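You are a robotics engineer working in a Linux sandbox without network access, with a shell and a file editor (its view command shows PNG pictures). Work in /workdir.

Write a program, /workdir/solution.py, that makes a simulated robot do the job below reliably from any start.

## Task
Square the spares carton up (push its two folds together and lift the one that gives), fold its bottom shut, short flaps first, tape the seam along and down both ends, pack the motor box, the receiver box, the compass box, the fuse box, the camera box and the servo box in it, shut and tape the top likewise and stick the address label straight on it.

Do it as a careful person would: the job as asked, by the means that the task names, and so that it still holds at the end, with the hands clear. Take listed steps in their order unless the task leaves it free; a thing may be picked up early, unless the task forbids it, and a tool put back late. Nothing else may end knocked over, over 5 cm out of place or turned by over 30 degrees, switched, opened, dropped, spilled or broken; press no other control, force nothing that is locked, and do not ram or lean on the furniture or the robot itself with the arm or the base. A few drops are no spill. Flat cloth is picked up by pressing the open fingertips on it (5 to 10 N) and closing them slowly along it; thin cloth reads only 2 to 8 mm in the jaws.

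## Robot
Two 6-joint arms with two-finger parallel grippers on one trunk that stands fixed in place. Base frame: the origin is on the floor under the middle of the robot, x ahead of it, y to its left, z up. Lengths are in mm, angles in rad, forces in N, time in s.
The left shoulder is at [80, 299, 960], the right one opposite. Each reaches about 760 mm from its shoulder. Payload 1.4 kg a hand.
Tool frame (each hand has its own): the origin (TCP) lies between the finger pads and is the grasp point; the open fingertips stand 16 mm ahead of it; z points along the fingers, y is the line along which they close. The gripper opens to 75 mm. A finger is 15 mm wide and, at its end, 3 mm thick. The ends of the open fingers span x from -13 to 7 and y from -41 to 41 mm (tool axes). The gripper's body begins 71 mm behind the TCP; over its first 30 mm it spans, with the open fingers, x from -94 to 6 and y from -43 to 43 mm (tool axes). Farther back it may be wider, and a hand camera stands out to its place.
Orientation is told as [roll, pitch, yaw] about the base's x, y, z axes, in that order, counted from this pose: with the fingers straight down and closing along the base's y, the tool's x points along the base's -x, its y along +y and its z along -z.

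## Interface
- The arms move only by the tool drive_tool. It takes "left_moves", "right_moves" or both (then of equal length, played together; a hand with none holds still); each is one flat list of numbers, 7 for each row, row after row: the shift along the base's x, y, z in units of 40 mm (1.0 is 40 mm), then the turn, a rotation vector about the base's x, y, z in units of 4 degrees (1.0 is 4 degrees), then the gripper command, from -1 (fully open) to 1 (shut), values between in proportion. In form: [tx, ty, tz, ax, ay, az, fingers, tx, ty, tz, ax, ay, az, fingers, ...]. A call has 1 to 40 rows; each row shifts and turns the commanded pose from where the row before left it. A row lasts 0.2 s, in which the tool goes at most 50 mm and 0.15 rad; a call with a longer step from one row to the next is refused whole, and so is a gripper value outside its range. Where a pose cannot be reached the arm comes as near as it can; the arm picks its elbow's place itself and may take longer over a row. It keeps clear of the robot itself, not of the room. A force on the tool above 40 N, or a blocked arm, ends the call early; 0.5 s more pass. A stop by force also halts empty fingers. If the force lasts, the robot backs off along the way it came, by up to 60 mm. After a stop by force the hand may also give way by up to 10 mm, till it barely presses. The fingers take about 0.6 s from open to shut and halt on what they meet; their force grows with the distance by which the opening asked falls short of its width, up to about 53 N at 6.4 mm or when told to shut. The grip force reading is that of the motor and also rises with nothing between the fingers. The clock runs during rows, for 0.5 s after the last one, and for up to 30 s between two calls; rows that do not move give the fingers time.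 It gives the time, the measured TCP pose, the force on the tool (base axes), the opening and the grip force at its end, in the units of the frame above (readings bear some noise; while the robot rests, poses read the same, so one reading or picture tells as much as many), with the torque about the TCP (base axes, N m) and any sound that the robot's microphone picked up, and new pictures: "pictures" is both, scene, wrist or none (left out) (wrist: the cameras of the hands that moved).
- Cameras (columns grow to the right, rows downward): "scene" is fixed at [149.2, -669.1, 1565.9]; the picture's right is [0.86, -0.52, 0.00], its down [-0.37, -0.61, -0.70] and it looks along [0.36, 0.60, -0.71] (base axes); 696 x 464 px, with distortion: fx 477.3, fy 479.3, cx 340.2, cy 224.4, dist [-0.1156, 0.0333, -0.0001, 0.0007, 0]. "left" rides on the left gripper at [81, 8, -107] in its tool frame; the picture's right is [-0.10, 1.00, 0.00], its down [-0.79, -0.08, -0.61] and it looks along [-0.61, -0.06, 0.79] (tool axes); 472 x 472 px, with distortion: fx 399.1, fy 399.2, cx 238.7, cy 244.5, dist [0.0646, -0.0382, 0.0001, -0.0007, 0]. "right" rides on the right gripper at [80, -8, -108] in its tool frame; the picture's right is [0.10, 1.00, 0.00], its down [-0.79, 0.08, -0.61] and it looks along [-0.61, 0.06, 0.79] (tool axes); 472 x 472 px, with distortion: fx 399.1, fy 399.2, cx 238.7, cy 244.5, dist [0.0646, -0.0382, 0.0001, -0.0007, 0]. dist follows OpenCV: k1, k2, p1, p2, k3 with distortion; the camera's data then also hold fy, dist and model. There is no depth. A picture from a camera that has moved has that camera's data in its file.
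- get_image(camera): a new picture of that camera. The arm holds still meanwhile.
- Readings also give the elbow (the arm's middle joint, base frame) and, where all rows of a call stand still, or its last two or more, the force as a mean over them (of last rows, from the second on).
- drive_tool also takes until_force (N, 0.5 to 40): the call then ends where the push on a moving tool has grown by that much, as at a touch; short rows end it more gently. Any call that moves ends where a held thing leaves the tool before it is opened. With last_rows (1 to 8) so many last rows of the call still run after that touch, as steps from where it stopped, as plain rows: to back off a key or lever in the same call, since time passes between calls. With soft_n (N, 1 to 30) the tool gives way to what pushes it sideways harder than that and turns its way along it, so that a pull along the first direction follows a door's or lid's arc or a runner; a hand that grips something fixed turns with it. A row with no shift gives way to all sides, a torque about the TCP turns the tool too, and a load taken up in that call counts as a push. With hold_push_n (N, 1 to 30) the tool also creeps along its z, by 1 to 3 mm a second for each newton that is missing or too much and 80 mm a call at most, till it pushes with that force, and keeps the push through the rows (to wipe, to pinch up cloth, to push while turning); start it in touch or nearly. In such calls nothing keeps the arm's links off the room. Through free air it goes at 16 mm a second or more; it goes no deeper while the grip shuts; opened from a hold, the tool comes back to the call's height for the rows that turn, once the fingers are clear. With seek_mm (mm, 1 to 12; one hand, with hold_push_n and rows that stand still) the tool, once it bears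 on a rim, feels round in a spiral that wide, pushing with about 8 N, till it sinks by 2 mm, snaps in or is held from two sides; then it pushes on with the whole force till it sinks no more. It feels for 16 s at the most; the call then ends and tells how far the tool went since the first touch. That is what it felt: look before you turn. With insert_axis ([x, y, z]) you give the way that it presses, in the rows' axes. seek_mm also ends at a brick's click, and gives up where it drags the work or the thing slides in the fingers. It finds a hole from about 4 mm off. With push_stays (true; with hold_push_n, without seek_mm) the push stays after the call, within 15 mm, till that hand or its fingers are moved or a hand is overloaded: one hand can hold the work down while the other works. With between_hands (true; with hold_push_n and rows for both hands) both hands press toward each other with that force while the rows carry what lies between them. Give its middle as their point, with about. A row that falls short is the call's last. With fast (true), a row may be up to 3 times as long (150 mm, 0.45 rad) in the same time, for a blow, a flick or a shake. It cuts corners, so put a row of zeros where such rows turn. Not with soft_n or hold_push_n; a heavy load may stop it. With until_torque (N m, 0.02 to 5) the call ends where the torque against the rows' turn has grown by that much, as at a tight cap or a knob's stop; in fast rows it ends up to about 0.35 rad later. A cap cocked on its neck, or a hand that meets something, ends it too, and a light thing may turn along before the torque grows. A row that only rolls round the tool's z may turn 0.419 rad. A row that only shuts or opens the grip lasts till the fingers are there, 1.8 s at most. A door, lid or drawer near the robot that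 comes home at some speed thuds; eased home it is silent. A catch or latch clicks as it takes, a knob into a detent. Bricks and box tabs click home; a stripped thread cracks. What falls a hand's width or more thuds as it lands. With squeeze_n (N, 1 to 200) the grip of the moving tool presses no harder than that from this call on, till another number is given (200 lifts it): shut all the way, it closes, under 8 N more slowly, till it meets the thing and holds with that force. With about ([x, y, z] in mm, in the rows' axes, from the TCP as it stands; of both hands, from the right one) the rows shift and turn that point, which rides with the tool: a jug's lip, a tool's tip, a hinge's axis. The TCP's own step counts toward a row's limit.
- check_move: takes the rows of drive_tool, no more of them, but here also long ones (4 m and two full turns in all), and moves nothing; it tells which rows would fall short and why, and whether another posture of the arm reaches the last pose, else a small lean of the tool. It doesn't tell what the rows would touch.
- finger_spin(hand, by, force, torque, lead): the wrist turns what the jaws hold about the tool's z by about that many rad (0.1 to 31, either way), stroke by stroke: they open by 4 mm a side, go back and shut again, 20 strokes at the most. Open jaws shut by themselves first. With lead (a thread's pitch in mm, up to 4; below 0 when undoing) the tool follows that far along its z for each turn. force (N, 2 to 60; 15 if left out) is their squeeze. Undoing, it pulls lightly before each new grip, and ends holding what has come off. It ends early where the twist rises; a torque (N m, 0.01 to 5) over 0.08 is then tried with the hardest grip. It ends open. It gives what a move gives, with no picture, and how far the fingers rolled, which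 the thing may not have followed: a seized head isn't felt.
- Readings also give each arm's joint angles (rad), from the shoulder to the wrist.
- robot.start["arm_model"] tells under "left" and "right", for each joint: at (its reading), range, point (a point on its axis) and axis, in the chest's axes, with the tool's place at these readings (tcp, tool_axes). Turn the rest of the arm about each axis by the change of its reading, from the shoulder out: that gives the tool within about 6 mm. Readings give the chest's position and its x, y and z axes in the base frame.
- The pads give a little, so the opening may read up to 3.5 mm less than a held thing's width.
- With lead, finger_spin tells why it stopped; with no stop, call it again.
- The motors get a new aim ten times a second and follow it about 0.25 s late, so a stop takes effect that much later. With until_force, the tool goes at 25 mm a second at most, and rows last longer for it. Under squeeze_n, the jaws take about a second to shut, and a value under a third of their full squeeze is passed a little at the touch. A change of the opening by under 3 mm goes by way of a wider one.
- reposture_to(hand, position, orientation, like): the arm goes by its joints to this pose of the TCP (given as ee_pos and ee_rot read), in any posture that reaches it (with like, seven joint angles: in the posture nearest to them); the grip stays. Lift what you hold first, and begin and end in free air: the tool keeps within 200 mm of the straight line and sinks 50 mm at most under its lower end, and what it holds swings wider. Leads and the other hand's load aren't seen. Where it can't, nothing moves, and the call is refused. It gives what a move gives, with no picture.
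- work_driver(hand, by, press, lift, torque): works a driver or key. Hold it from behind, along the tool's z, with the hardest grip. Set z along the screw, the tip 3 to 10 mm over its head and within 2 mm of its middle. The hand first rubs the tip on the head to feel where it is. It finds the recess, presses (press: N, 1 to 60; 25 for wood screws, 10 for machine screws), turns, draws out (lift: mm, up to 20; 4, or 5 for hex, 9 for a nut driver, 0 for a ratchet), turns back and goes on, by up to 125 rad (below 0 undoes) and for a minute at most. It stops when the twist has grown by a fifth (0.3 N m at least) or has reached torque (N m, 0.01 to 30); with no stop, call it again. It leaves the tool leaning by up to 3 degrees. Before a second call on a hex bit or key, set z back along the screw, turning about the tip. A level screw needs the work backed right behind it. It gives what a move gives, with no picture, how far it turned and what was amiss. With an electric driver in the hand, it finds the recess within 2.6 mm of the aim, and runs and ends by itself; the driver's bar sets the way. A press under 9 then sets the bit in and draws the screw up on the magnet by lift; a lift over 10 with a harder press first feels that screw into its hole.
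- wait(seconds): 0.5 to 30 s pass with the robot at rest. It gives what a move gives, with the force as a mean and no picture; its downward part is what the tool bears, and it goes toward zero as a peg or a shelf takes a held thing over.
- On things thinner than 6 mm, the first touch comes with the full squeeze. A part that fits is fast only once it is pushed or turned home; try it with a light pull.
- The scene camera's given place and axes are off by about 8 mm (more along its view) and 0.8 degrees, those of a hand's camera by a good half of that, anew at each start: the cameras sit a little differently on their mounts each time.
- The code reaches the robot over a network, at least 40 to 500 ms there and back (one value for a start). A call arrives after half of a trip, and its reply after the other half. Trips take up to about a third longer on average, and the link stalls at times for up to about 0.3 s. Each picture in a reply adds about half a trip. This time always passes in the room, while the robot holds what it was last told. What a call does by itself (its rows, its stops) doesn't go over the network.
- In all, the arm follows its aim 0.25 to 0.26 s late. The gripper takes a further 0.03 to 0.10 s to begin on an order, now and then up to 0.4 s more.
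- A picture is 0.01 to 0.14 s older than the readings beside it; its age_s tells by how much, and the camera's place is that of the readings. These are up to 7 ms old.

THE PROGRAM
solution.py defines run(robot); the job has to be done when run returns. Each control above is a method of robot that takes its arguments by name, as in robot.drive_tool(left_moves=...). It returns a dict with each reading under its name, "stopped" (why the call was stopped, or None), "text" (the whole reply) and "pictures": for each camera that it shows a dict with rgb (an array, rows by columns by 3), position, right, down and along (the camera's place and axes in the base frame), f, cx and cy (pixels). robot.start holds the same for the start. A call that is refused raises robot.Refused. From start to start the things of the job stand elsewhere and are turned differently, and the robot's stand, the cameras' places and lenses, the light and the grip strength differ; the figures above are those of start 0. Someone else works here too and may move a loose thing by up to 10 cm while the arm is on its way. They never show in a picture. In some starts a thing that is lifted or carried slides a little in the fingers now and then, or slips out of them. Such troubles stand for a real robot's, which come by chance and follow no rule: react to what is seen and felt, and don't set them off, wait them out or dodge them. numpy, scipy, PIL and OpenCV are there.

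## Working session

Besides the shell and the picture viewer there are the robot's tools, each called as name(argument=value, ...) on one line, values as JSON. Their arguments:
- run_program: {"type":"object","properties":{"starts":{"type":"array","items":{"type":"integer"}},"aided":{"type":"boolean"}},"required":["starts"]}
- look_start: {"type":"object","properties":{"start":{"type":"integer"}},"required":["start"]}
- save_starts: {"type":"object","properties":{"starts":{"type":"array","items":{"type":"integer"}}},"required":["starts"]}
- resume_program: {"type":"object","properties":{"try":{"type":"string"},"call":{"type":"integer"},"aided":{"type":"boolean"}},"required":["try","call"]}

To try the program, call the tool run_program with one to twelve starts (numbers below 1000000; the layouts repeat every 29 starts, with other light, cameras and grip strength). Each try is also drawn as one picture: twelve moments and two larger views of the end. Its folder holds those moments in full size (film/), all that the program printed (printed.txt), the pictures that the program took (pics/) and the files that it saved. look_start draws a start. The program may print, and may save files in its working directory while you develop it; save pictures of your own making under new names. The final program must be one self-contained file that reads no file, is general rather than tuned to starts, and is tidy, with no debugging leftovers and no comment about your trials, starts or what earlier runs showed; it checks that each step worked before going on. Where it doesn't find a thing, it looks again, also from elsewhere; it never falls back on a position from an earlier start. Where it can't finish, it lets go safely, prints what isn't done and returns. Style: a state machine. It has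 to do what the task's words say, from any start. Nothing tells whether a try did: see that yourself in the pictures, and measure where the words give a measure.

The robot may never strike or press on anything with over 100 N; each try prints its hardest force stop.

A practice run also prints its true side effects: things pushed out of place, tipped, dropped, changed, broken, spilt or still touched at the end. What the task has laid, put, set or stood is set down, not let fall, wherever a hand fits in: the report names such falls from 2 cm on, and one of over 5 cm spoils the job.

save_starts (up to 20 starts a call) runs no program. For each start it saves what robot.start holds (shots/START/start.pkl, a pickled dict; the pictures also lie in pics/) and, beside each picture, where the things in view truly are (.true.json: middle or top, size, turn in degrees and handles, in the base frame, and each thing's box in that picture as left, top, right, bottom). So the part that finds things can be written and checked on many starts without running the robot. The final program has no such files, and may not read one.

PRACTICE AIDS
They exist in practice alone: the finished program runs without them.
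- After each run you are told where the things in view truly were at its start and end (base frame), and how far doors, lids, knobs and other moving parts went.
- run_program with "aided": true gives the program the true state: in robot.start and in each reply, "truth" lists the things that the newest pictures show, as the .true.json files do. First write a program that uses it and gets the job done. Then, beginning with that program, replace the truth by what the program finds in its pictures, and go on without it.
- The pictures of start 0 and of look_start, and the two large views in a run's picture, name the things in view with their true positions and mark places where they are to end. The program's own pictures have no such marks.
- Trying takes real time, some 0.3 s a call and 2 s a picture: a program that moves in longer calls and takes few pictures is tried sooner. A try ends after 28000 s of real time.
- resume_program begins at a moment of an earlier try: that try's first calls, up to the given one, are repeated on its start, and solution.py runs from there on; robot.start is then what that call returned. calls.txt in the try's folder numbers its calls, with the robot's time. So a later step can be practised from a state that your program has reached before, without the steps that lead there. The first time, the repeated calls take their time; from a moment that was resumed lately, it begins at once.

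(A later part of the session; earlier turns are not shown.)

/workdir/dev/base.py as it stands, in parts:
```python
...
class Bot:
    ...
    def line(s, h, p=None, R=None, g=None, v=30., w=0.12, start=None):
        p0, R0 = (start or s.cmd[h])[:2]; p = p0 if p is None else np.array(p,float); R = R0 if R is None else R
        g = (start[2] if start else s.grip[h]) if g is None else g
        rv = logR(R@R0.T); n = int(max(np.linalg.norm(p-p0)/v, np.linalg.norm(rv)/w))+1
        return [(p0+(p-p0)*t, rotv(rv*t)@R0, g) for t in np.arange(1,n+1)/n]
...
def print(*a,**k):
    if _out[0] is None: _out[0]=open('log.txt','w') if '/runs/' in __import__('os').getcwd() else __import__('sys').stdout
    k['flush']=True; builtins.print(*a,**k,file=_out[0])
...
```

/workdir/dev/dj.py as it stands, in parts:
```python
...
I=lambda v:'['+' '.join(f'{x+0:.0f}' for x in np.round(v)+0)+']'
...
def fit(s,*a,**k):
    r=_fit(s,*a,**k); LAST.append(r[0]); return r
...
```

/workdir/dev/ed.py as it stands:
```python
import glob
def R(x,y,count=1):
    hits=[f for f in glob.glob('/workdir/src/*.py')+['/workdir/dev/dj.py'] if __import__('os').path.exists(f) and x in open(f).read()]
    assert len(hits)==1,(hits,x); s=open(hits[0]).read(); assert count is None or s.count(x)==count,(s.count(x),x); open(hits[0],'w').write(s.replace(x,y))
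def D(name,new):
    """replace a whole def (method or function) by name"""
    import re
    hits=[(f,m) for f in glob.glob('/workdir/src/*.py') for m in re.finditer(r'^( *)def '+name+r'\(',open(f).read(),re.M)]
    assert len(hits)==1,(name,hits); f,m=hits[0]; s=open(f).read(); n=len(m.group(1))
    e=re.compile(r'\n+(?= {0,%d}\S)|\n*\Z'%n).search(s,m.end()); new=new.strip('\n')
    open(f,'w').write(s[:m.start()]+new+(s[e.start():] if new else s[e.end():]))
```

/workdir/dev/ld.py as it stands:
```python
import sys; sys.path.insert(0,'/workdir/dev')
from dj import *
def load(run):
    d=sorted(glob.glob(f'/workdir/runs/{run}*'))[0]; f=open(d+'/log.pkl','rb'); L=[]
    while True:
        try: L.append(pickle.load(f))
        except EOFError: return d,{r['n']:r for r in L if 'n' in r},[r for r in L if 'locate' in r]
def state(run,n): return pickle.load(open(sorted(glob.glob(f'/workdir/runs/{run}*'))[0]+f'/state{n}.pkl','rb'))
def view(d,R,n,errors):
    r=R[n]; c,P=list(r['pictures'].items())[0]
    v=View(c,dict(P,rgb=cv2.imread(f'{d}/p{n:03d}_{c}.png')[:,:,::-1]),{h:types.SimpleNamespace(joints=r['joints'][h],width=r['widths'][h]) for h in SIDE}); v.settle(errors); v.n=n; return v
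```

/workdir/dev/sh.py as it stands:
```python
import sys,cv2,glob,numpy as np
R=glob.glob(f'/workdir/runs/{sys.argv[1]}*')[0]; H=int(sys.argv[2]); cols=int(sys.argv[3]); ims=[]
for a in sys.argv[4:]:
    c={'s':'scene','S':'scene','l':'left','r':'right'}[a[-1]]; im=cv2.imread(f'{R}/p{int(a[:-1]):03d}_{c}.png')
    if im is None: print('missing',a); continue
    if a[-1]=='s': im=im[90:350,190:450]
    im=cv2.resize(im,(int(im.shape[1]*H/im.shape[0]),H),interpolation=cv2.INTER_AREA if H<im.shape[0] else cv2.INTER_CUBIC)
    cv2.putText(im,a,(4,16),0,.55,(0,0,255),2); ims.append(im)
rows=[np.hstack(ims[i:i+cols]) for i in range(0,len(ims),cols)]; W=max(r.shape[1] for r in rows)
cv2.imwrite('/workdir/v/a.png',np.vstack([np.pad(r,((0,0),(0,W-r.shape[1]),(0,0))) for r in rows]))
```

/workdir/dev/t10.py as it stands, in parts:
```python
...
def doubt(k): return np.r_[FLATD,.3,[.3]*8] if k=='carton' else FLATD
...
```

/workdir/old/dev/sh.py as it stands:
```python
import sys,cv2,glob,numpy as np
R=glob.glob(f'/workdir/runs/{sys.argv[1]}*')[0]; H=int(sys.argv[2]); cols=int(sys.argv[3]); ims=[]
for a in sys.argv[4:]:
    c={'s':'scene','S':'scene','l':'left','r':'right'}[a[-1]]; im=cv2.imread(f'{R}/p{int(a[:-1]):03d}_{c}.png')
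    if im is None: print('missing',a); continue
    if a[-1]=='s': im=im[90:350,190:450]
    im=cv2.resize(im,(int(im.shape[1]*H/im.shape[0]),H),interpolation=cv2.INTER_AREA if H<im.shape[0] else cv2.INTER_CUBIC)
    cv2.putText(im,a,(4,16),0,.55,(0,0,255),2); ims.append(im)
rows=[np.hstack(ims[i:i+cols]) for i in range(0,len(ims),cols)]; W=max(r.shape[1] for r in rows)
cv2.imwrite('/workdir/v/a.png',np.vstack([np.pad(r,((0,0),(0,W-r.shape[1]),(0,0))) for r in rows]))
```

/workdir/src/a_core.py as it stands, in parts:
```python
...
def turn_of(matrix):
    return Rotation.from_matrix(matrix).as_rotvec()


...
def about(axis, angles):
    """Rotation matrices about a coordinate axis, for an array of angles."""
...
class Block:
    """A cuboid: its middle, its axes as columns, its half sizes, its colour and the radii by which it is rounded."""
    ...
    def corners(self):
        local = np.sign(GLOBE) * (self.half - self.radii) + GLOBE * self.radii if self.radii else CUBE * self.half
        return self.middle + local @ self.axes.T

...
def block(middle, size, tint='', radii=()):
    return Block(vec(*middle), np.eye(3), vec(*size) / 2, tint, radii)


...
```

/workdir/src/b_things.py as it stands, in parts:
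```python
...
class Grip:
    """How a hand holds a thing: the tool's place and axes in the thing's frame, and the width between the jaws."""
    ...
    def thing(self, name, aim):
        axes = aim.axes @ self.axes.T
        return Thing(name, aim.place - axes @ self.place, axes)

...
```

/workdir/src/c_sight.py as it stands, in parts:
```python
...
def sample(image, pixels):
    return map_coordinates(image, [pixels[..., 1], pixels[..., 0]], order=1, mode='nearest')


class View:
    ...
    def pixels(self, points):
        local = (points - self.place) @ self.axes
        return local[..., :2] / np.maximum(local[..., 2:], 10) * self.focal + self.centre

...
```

```bash
cd /workdir && dev/ll 048 421 640 200 | sed -E 's/ [lr]t=9[456]//g; s/ w22//'
```

```text
--- 048_start4
 see422 carton[439 -27 794] D127 sh88 fl[90 90 90 90 0 92 0 92] d[-1 -1 1]+0 true sh88 fl[. 90 90 90 0 95 0 95] sup0.93/269
 #428 L[508 50 907] e[1 1 -1] F[1 -1 0] R[376 -98 915] e[4 3 7] F[0 0 1] 
 #429 L[507 49 907] e[0 0 -2] F[-1 0 0] R[374 -102 910] e[2 0 1] F[0 0 0] 
 #430 L[428 -1 843] e[-16 -1 -3] F[-4 1 8] R[434 -55 841] e[-1 -1 -5] F[1 0 6] 
 #431 L[429 -1 844] e[-14 -1 -2] F[-1 0 5] w32 
 #432 L[411 -10 840] e[-15 6 -6] F[-1 1 18] w32 
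 #433 R[394 -84 882] e[-1 0 -4] F[1 1 0] 
== fetch_gun #434 t=835
 see436 carton[437 -29 793] D129 sh88 fl[90 90 90 90 90 92 91 92] d[-1 -2 1]-0 true sh88 fl[. 90 90 . 90 95 90 95] sup0.93/177
 see440 gun[423 -444 769] y37 d[0 -2 0]-0 sup0.84/161
 #441 R[563 -398 764] e[-3 0 -5] F[-3 1 0] w75 
 #442 R[564 -397 765] e[-1 1 -4] F[0 0 0] 
 #443 R[565 -401 922] e[1 -1 4] F[2 0 0] 
 hold#445 gun [1 0 -15] [0 -8 0] d[0 -2 5] sup0.93/177
== tape_seam #446 t=857
 hold#450 gun [5 1 -6] [0 -13 0] d[-2 -5 6] sup0.93/177
 #451 R[522 -137 801] e[-1 0 1] F[-3 0 0] 
 #452 R[514 -126 800] e[-2 1 0] F[4 -5 0] 
 #453 R[514 -126 801] e[-1 1 0] F[4 -3 2] 
!! TROUBLE the tape does not stick
 #457 L[406 -9 894] e[-3 -2 3] F[2 -2 -1] w32 bt=53 ft=53 
 #458 L[409 -8 894] e[0 -2 3] F[0 -1 -1] w32 bt=53 ft=53 
 #459 L[410 -8 893] e[0 -2 1] F[0 0 1] w32 bt=54 ft=53 
 #460 R[572 -166 967] e[-1 -2 -4] F[0 0 0] bt=54 ft=53 
 #461 R[572 -165 970] e[-1 0 -1] F[2 1 0] bt=54 ft=53 
 #462 R[573 -165 975] e[0 0 4] F[1 -1 0] bt=54 ft=53 
 hold#465 gun [-2 0 4] [0 2 0] d[-3 -6 3] sup0.61/142
 #466 R[570 -399 783] e[4 -1 16] F[-1 0 8] bt=54 ft=53 
 #467 R[569 -399 783] e[3 -1 16] F[-2 0 7] bt=54 ft=53 
 #468 R[576 -410 785] e[10 -12 18] F[-1 -1 5] w75 bt=54 ft=53 
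 #469 R[559 -406 828] e[0 -3 -2] F[0 0 -1] w75 bt=54 ft=53 
== fold_long_flaps #472 t=909
 see474 carton[448 59 793] D139 sh87 fl[90 90 90 90 46 92 26 92] d[1 -1 1]+0 true sh88 fl[. 90 90 . 46 95 53 95] sup0.73/237
 #480 L[349 149 801] e[0 -2 0] F[0 0 0] w1 R[551 -32 807] e[5 1 5] F[-1 0 0] bt=53 ft=46 
 #481 L[348 151 802] e[-1 -1 0] F[1 0 -1] w1 R[546 -32 799] e[0 1 -2] F[4 0 -1] bt=53 ft=46 
 #482 L[371 137 807] e[6 0 5] F[-7 6 2] R[531 -18 800] e[1 0 -2] F[8 -4 0] bt=53 ft=46 
 #483 L[374 104 811] e[6 3 2] F[-4 6 -2] R[516 -67 802] e[-4 0 -7] F[5 -3 0] bt=53 ft=46 
 #484 L[380 66 808] e[9 1 4] F[-5 5 0] R[508 -116 802] e[-1 -1 -1] F[3 -4 1] bt=53 ft=46 
 #485 L[361 82 808] e[4 0 4] F[1 0 0] w1 R[525 -136 800] e[2 -4 -3] F[-2 1 1] bt=53 ft=46 
 see487 carton[440 -26 793] D127 sh87 fl[89 90 90 90 46 92 52 92] d[0 0 1]-0 true sh88 fl[. 90 90 90 46 95 53 95] sup0.94/267
 #493 L[467 19 898] e[0 0 -2] F[-1 0 -1] R[417 -67 894] e[-1 0 -1] F[0 -1 0] bt=53 ft=46 
 #494 L[467 19 899] e[0 0 -1] F[0 -1 0] R[417 -68 894] e[-1 0 -2] F[1 0 -1] bt=53 ft=46 
 #495 L[426 11 843] e[-18 9 -3] F[-4 3 10] R[431 -55 841] e[-6 -2 -5] F[-1 0 5] 
 #496 L[428 11 843] e[-16 9 -3] F[-2 2 12] w32 
 #497 L[411 0 840] e[-16 15 -6] F[-3 1 23] w32 
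 #498 R[400 -81 891] e[3 2 5] F[1 1 0] 
== fetch_gun #499 t=966
 see501 carton[439 -27 793] D128 sh88 fl[89 90 90 90 91 92 91 92] d[0 -1 0]-0 true sh88 fl[. 90 90 90 90 95 90 95] sup0.94/173
 see505 gun[428 -434 769] y49 d[0 -3 0]+0 sup0.90/153
 #506 R[558 -357 771] e[0 4 2] F[0 -1 0] w75 
 #507 R[559 -358 770] e[0 2 1] F[0 -1 1] 
 #508 R[560 -360 924] e[3 2 5] F[-1 1 0] 
 hold#510 gun [2 0 -10] [0 -8 0] d[0 -2 5] sup0.94/173
== tape_seam #511 t=987
 hold#515 gun [-3 0 8] [0 7 0] d[1 -1 2] sup0.94/173
 #516 R[525 -135 800] e[1 1 0] F[2 0 0] 
 #517 R[515 -124 803] e[-1 3 3] F[4 -5 1] !! heard: rip
 #518 R[515 -124 837] e[-1 2 2] F[2 -4 0] !! heard: rip
 #519 R[500 -108 856] e[-2 -1 -1] F[0 0 8] !! heard: rip
 #520 R[491 -89 856] e[8 -5 -2] F[1 1 6] !! heard: rip
 #521 R[474 -66 856] e[8 -4 -1] F[1 -1 6] !! heard: rip
 #522 L[433 84 840] e[-4 4 -5] F[0 0 16] 
 #523 R[440 -28 856] e[4 -5 -1] F[1 0 6] !! heard: rip
 #524 R[409 12 856] e[4 -4 -1] F[0 -1 6] !! heard: rip, rip
 #525 R[378 49 856] e[3 -6 -1] F[0 -2 4] !! heard: rip
 #526 R[363 69 835] e[2 -3 2] F[-4 5 0] !! heard: rip
 #527 R[363 69 820] e[2 -3 4] F[-3 4 2] !! heard: rip
 #528 R[363 70 805] e[2 -2 5] F[-4 5 1] !! heard: rip
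 #529 R[364 72 803] e[3 0 3] F[-1 4 1] !! heard: snap
 #530 R[357 87 894] e[3 5 6] F[0 0 0] 
 #531 L[468 106 883] e[-1 2 3] F[-2 -2 0] 
== stow_gun #532 t=1035
 hold#535 gun [2 0 -7] [0 -6 0] d[0 -2 5] sup0.94/173
== turn_for_label #540 t=1052
 see542 carton[440 -26 793] D128 sh88 fl[89 90 90 90 90 92 90 92] d[0 0 1]+0 true sh88 fl[. . . . 90 95 90 95] sup0.89/270
 #548 L[361 82 800] e[1 -1 0] F[-1 0 0] 
 #549 L[361 82 800] e[1 -1 -1] F[0 1 1] 
 #550 L[379 65 804] e[6 -1 4] F[-5 7 -1] R[506 -116 801] e[0 1 0] F[8 -6 -1] 
 #551 L[401 114 803] e[-1 -1 -6] F[-2 5 -1] R[469 -98 801] e[-4 3 -8] F[3 -6 -2] 
 #552 L[435 151 801] e[0 -3 -2] F[-1 5 -1] R[438 -73 801] e[3 0 -1] F[2 -7 -1] 
 #553 L[438 175 803] e[4 -1 0] F[0 0 -1] R[434 -95 803] e[-2 0 0] F[0 0 0] 
 see555 carton[435 39 793] D90 sh88 fl[89 90 90 90 89 92 88 92] d[0 0 0]+0 true sh88 fl[. 90 90 . 90 95 90 95] sup0.95/238
== return_gun #559 t=1086
 see561 gun[424 -444 769] y38 d[1 0 0]+0 sup0.83/166
 hold#566 gun [-3 -1 -2] [0 -1 0] d[2 1 1] sup0.95/238
 hold#569 gun [1 0 0] [0 0 0] d[1 0 0] sup0.95/238
== peel_label #574 t=1111
 see576 feeder[678 -465 815] y1 d[1 -2 0]+0 sup0.93/176
 #579 R[609 -466 820] e[2 -1 0] F[-1 1 0] w24 
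 #580 R[609 -466 820] e[2 -1 1] F[0 0 0] w24 
 #581 R[608 -466 820] e[1 0 1] F[0 0 1] w24 
 #582 R[629 -465 816] e[-2 1 1] F[1 0 -1] w24 
 #583 R[629 -465 821] e[-1 0 6] F[-2 -1 1] 
 #584 R[591 -465 923] e[-5 1 -2] F[0 0 -1] 
== stick_label #585 t=1132
 #587 R[402 -31 915] e[-3 1 1] F[0 0 0] 
 #588 R[404 -31 914] e[-1 1 0] F[0 0 0] 
 #592 R[408 -30 855] e[1 2 0] F[0 -2 1] 
 #594 L[402 31 845] e[-2 2 -1] F[1 0 6] 
 #595 R[408 -30 858] e[1 3 4] F[0 0 1] w10 
 #596 R[412 -79 864] e[4 2 0] F[-1 1 -1] w10 
 #598 L[434 58 847] e[0 -4 2] F[-1 0 -1] 
 #599 L[432 61 887] e[-2 -1 1] F[0 0 -1] 
== retire #600 t=1168
== end #602 t=1172
```

```bash
cd /workdir && ls runs/048*/film; python3 -c "
import cv2; a=cv2.imread('runs/048_start4/film.png'); print(a.shape); h=a.shape[0]; b=a[int(h*.55):]; cv2.imwrite('v/b.png',cv2.resize(b,None,fx=1400/b.shape[1],fy=1400/b.shape[1],interpolation=cv2.INTER_AREA))"; python3 dev/sh.py 048 400 3 448r 449s 450l
```

```text
00_767s.png
01_810s.png
02_855s.png
03_863s.png
04_890s.png
05_943s.png
06_986s.png
07_1043s.png
08_1085s.png
09_1098s.png
10_1114s.png
11_1172s.png
(1000, 1280, 3)
```

View /workdir/v/b.png

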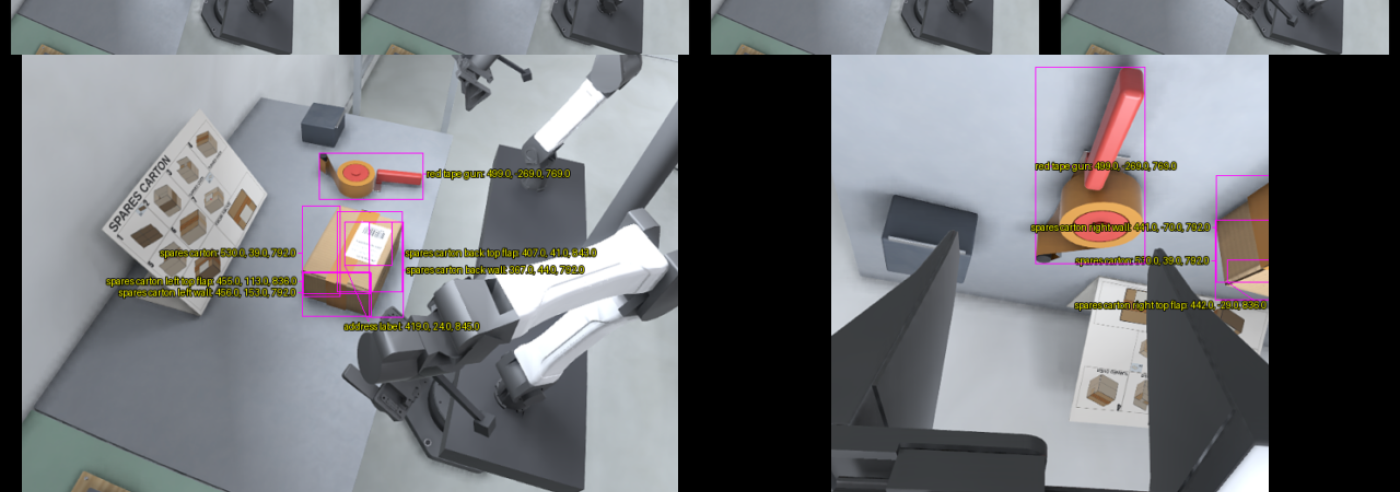

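```bash
cd /workdir && cat > /tmp/h.py <<'EOF'
import sys; sys.path.insert(0,'/workdir/dev')
from ld import *
def draw(v,blocks,col):
    im=np.uint8(np.clip(v.rgb[...,::-1]*130,0,255)).copy()
    for b in blocks:
        if b.tint: cv2.polylines(im,[cv2.convexHull(np.int32(v.pixels(b.corners())))],True,col,1)
    return cv2.resize(im,(460,460))
ims=[]
for run,n0,ns in [('048',446,(448,449,450)),('048',511,(513,514,515)),('043',446,(448,449,450)),('043',500,(502,503,504)),('035_start4',187,(189,190,191)),('048',446,(444,445)),('048',511,(509,510))]:
    d,R,L=load(run); st=state(run,n0); S=st['sight']; arm=st['right']; arm.joints=R[ns[0]]['joints']['right']
    try: V=[view(d,R,n,S.errors) for n in ns]
    except Exception as e: print(e); continue
    print(run,ns); across=abs(TAPING_GRIP.axes[:,1])
    for pivot in (0,8,-8,-20):
      for reaches in ((28,18,12,8,5,3),):
        g=replace(TAPING_GRIP,axes=about(1,rad(pivot))@TAPING_GRIP.axes).thing('gun',arm.now())
        f,=S.fit(V,[(g,np.r_[8-7*across,.5+6*across])],st['things'].values(),reaches); G=Grip.of(f.thing,arm.now(),22)
        print('  ',pivot,I(G.place-TAPING_GRIP.place),I(np.degrees(turn_of(G.axes@TAPING_GRIP.axes.T))),f'{f.support:.2f}/{f.count}',f.doubt[[0,2,4]].round(1),end=';')
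        if (run,ns[0])==('048',448) and pivot in (0,-20): ims.append(np.hstack([draw(v,f.thing.blocks,(0,255,0)) for v in V]))
    print()
cv2.imwrite('v/a.png',np.vstack(ims))
EOF
python3 /tmp/h.py
```

```text
048 (448, 449, 450)
   0 [-3 1 -14] [0 -9 0] 0.59/148 [1.3 2.2 0.9];   8 [4 0 -18] [0 3 0] 0.05/144 [2.6 4.7 1.4];   -8 [0 1 -17] [0 -13 0] 0.56/145 [1.2 1.7 0.6];   -20 [5 1 -20] [0 -20 0] 0.61/146 [1.1 1.6 0.4];
048 (513, 514, 515)
   0 [-1 0 -2] [0 0 0] 0.84/148 [1.1 1.9 0.7];   8 [-1 0 -1] [0 1 0] 0.83/149 [1.2 2.  0.8];   -8 [1 0 -3] [0 -3 0] 0.76/148 [1.1 2.7 1. ];   -20 [3 1 -27] [0 -27 0] 0.04/133 [2.1 7.  3.3];
043 (448, 449, 450)
   0 [0 1 -3] [0 -1 0] 0.75/149 [1.2 2.6 1. ];   8 [-1 1 -2] [0 1 0] 0.77/149 [1.3 2.3 0.8];   -8 [4 1 -7] [0 -8 0] 0.74/151 [1.2 3.  1.1];   -20 [5 1 -24] [0 -26 0] 0.04/133 [1.9 7.  3.2];
043 (502, 503, 504)
   0 [-5 1 -1] [0 0 0] 0.79/146 [1.2 2.1 0.8];   8 [12 1 -5] [0 4 0] 0.12/146 [2.4 3.3 1.1];   -8 [-1 0 -6] [0 -8 0] 0.77/142 [1.2 3.2 1.2];   -20 [2 1 -9] [0 -13 0] 0.78/145 [1.1 1.8 0.6];
035_start4 (189, 190, 191)
   0 [-4 1 -2] [0 0 0] 0.82/147 [1.2 2.2 0.9];   8 [-4 0 -1] [0 2 0] 0.82/147 [1.2 2.1 0.9];   -8 [-1 1 -4] [0 -4 0] 0.79/146 [1.1 2.8 1.1];   -20 [5 1 -8] [0 -13 0] 0.67/153 [1.1 1.9 0.6];
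048 (444, 445)
   0 [1 0 -15] [0 -8 0] 0.80/145 [1.3 2.6 1.1];   8 [-1 0 -12] [0 -5 0] 0.73/145 [1.6 2.8 1.2];   -8 [3 0 -17] [0 -11 0] 0.81/144 [1.3 2.9 1.2];   -20 [3 2 18] [0 -14 0] 0.16/159 [1.2 3.2 1. ];
048 (509, 510)
   0 [2 0 -10] [0 -8 0] 0.84/144 [1.3 2.5 1. ];   8 [1 0 -9] [0 -6 0] 0.80/144 [1.5 2.5 1.1];   -8 [4 0 -11] [0 -10 0] 0.85/144 [1.2 2.7 1.1];   -20 [4 1 27] [0 -12 0] 0.20/157 [1.2 3.3 1.1];
```

View /workdir/v/a.png

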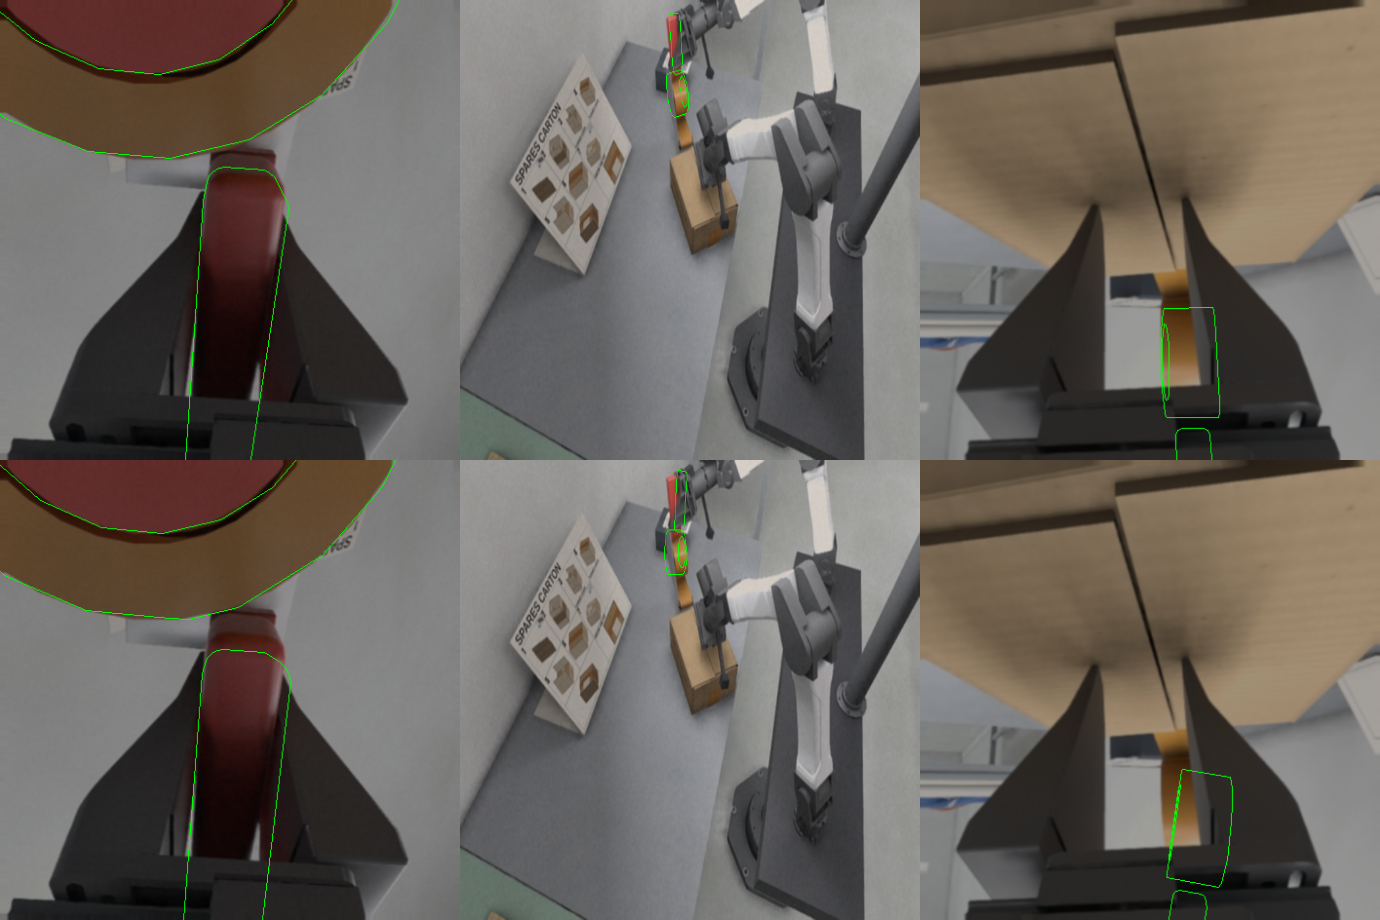

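```bash
cd /workdir && cat > /tmp/g.py <<'EOF'
import sys; sys.path.insert(0,'/workdir/dev')
from ld import *
ims=[]
def rect(v,g,z,k=3):
    xs,ys=np.meshgrid(np.arange(-200,40,1/k),np.arange(120,-35,-1/k)); P=g.place+np.stack([xs,ys,0*xs+z],-1)@g.axes.T
    im=cv2.remap(np.uint8(np.clip(v.rgb[...,::-1]*150,0,255)),np.float32(v.pixels(P)),None,cv2.INTER_LINEAR)
    for x in range(-200,40,20): cv2.line(im,((x+200)*k,0),((x+200)*k,465),(0,255,0) if x==0 else (255,255,255),1); cv2.putText(im,str(x),((x+200)*k+2,12),0,.35,(0,0,0))
    for y in range(-20,120,20): cv2.line(im,(0,(120-y)*k),(720,(120-y)*k),(0,255,0) if y==0 else (255,255,255),1)
    print(I((v.place-g.place)@g.axes)); return im
d,R,L=load('035_start4'); st=state('035_start4',31); S=st['sight']; g=st['things']['gun']
C=[]
for n in range(1,31):
    if R[n]['pictures'] and 'right' in R[n]['pictures']:
        v=view(d,R,n,S.errors); p=v.pixels(np.array([g.place,g.at(-170,33,0)]))
        if (sample(v.open,p)>.9).all() and (abs(p-236)<220).all(): C.append((norm(v.place-g.place),n,v))
C.sort(key=lambda c:c[0])
ims=[rect(c[2],g,25) for c in C[:2]]
cv2.imwrite('v/a.png',np.hstack(ims))
EOF
python3 /tmp/g.py
```

```text
[-397 240 189]
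[-599 -127 182]
```

View /workdir/v/a.png

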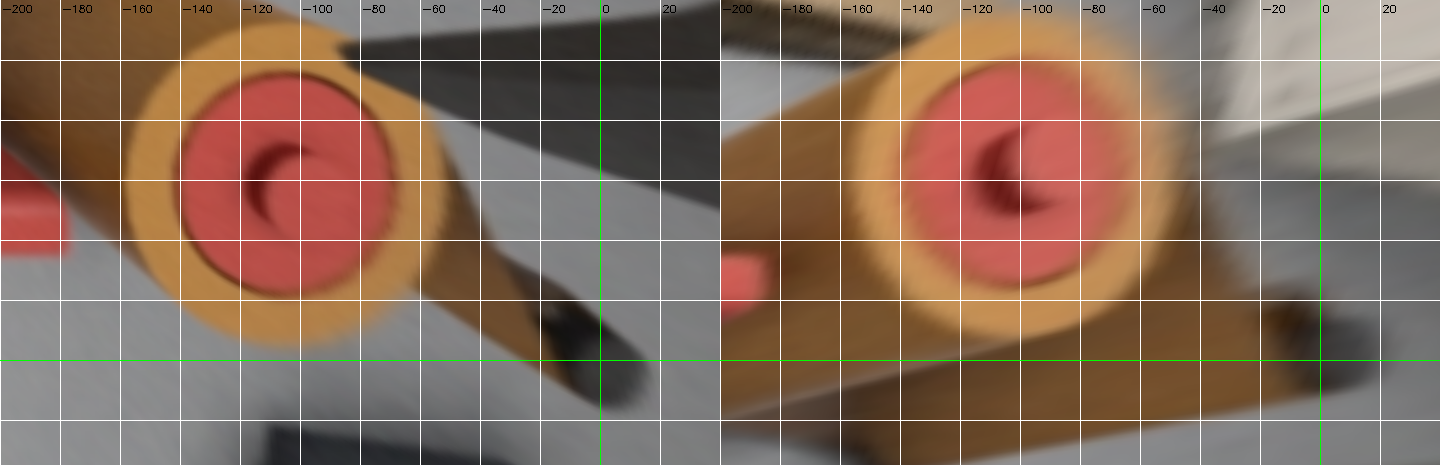

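```bash
cd /workdir && cat > /tmp/e.py <<'EOF'
import sys; sys.path.insert(0,'/workdir/dev')
from ed import *
R("""'tape', (53, 53, 0)), block((-22, 16, 0), (70, 58, 54))]""","""'tape', (53, 53, 0)), block((-3, 8, 0), (32, 42, 44)),
                 Block(vec(-34, 39, 0.5), about(2, rad(27.5)), vec(0.2, 50, 24.5), 'tape')]""")
EOF
python3 /tmp/e.py; sed -i "s/if (run,ns\[0\])==('048',448) and pivot in (0,-20)/if run=='048' and len(ns)==3 and pivot==0/" /tmp/h.py; python3 /tmp/h.py
```

```text
048 (448, 449, 450)
   0 [-4 1 -13] [0 -8 0] 0.64/155 [1.2 1.7 0.7];   8 [10 0 14] [0 8 0] 0.07/164 [3.6 3.9 2.8];   -8 [-3 1 -14] [0 -9 0] 0.58/161 [1.2 1.9 0.8];   -20 [5 1 -20] [0 -19 0] 0.59/151 [1.1 1.6 0.4];
048 (513, 514, 515)
   0 [-1 0 -2] [0 0 0] 0.84/158 [1.1 1.7 0.6];   8 [-1 0 -1] [0 1 0] 0.82/158 [1.2 1.7 0.7];   -8 [-1 0 -2] [0 -1 0] 0.82/160 [1.1 1.8 0.7];   -20 [4 2 -26] [0 -27 0] 0.04/142 [2.  7.  3.3];
043 (448, 449, 450)
   0 [0 1 -2] [0 0 0] 0.74/159 [1.2 2.3 0.8];   8 [-1 0 -1] [0 2 0] 0.78/155 [1.2 2.1 0.8];   -8 [4 1 -7] [0 -8 0] 0.66/166 [1.2 2.9 1.1];   -20 [4 2 -25] [0 -26 0] 0.03/143 [2.  7.  3.2];
043 (502, 503, 504)
   0 [-6 1 -1] [0 0 0] 0.77/163 [1.1 1.8 0.7];   8 [5 0 -4] [0 2 0] 0.11/166 [3.5 2.2 0.9];   -8 [-5 1 -1] [0 -1 0] 0.78/160 [1.1 1.9 0.7];   -20 [2 1 -9] [0 -13 0] 0.71/157 [1.1 1.9 0.6];
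035_start4 (189, 190, 191)
   0 [-4 1 -2] [0 1 0] 0.82/158 [1.1 1.8 0.8];   8 [-5 0 -1] [0 2 0] 0.82/160 [1.2 1.8 0.7];   -8 [-3 1 -3] [0 0 0] 0.78/160 [1.1 2.  0.8];   -20 [5 1 -8] [0 -13 0] 0.61/167 [1.1 1.8 0.5];
048 (444, 445)
   0 [1 0 -15] [0 -8 0] 0.80/150 [1.3 2.6 1.1];   8 [-2 0 -11] [0 -4 0] 0.74/149 [1.6 2.8 1.2];   -8 [3 0 -17] [0 -11 0] 0.81/149 [1.2 2.8 1.1];   -20 [3 2 17] [0 -14 0] 0.14/161 [1.2 3.5 1.1];
048 (509, 510)
   0 [2 0 -10] [0 -7 0] 0.83/150 [1.3 2.5 1. ];   8 [1 0 -8] [0 -5 0] 0.78/150 [1.5 2.5 1.1];   -8 [4 0 -11] [0 -10 0] 0.82/149 [1.2 2.7 1.1];   -20 [4 1 26] [0 -13 0] 0.19/160 [1.2 3.5 1.1];
```

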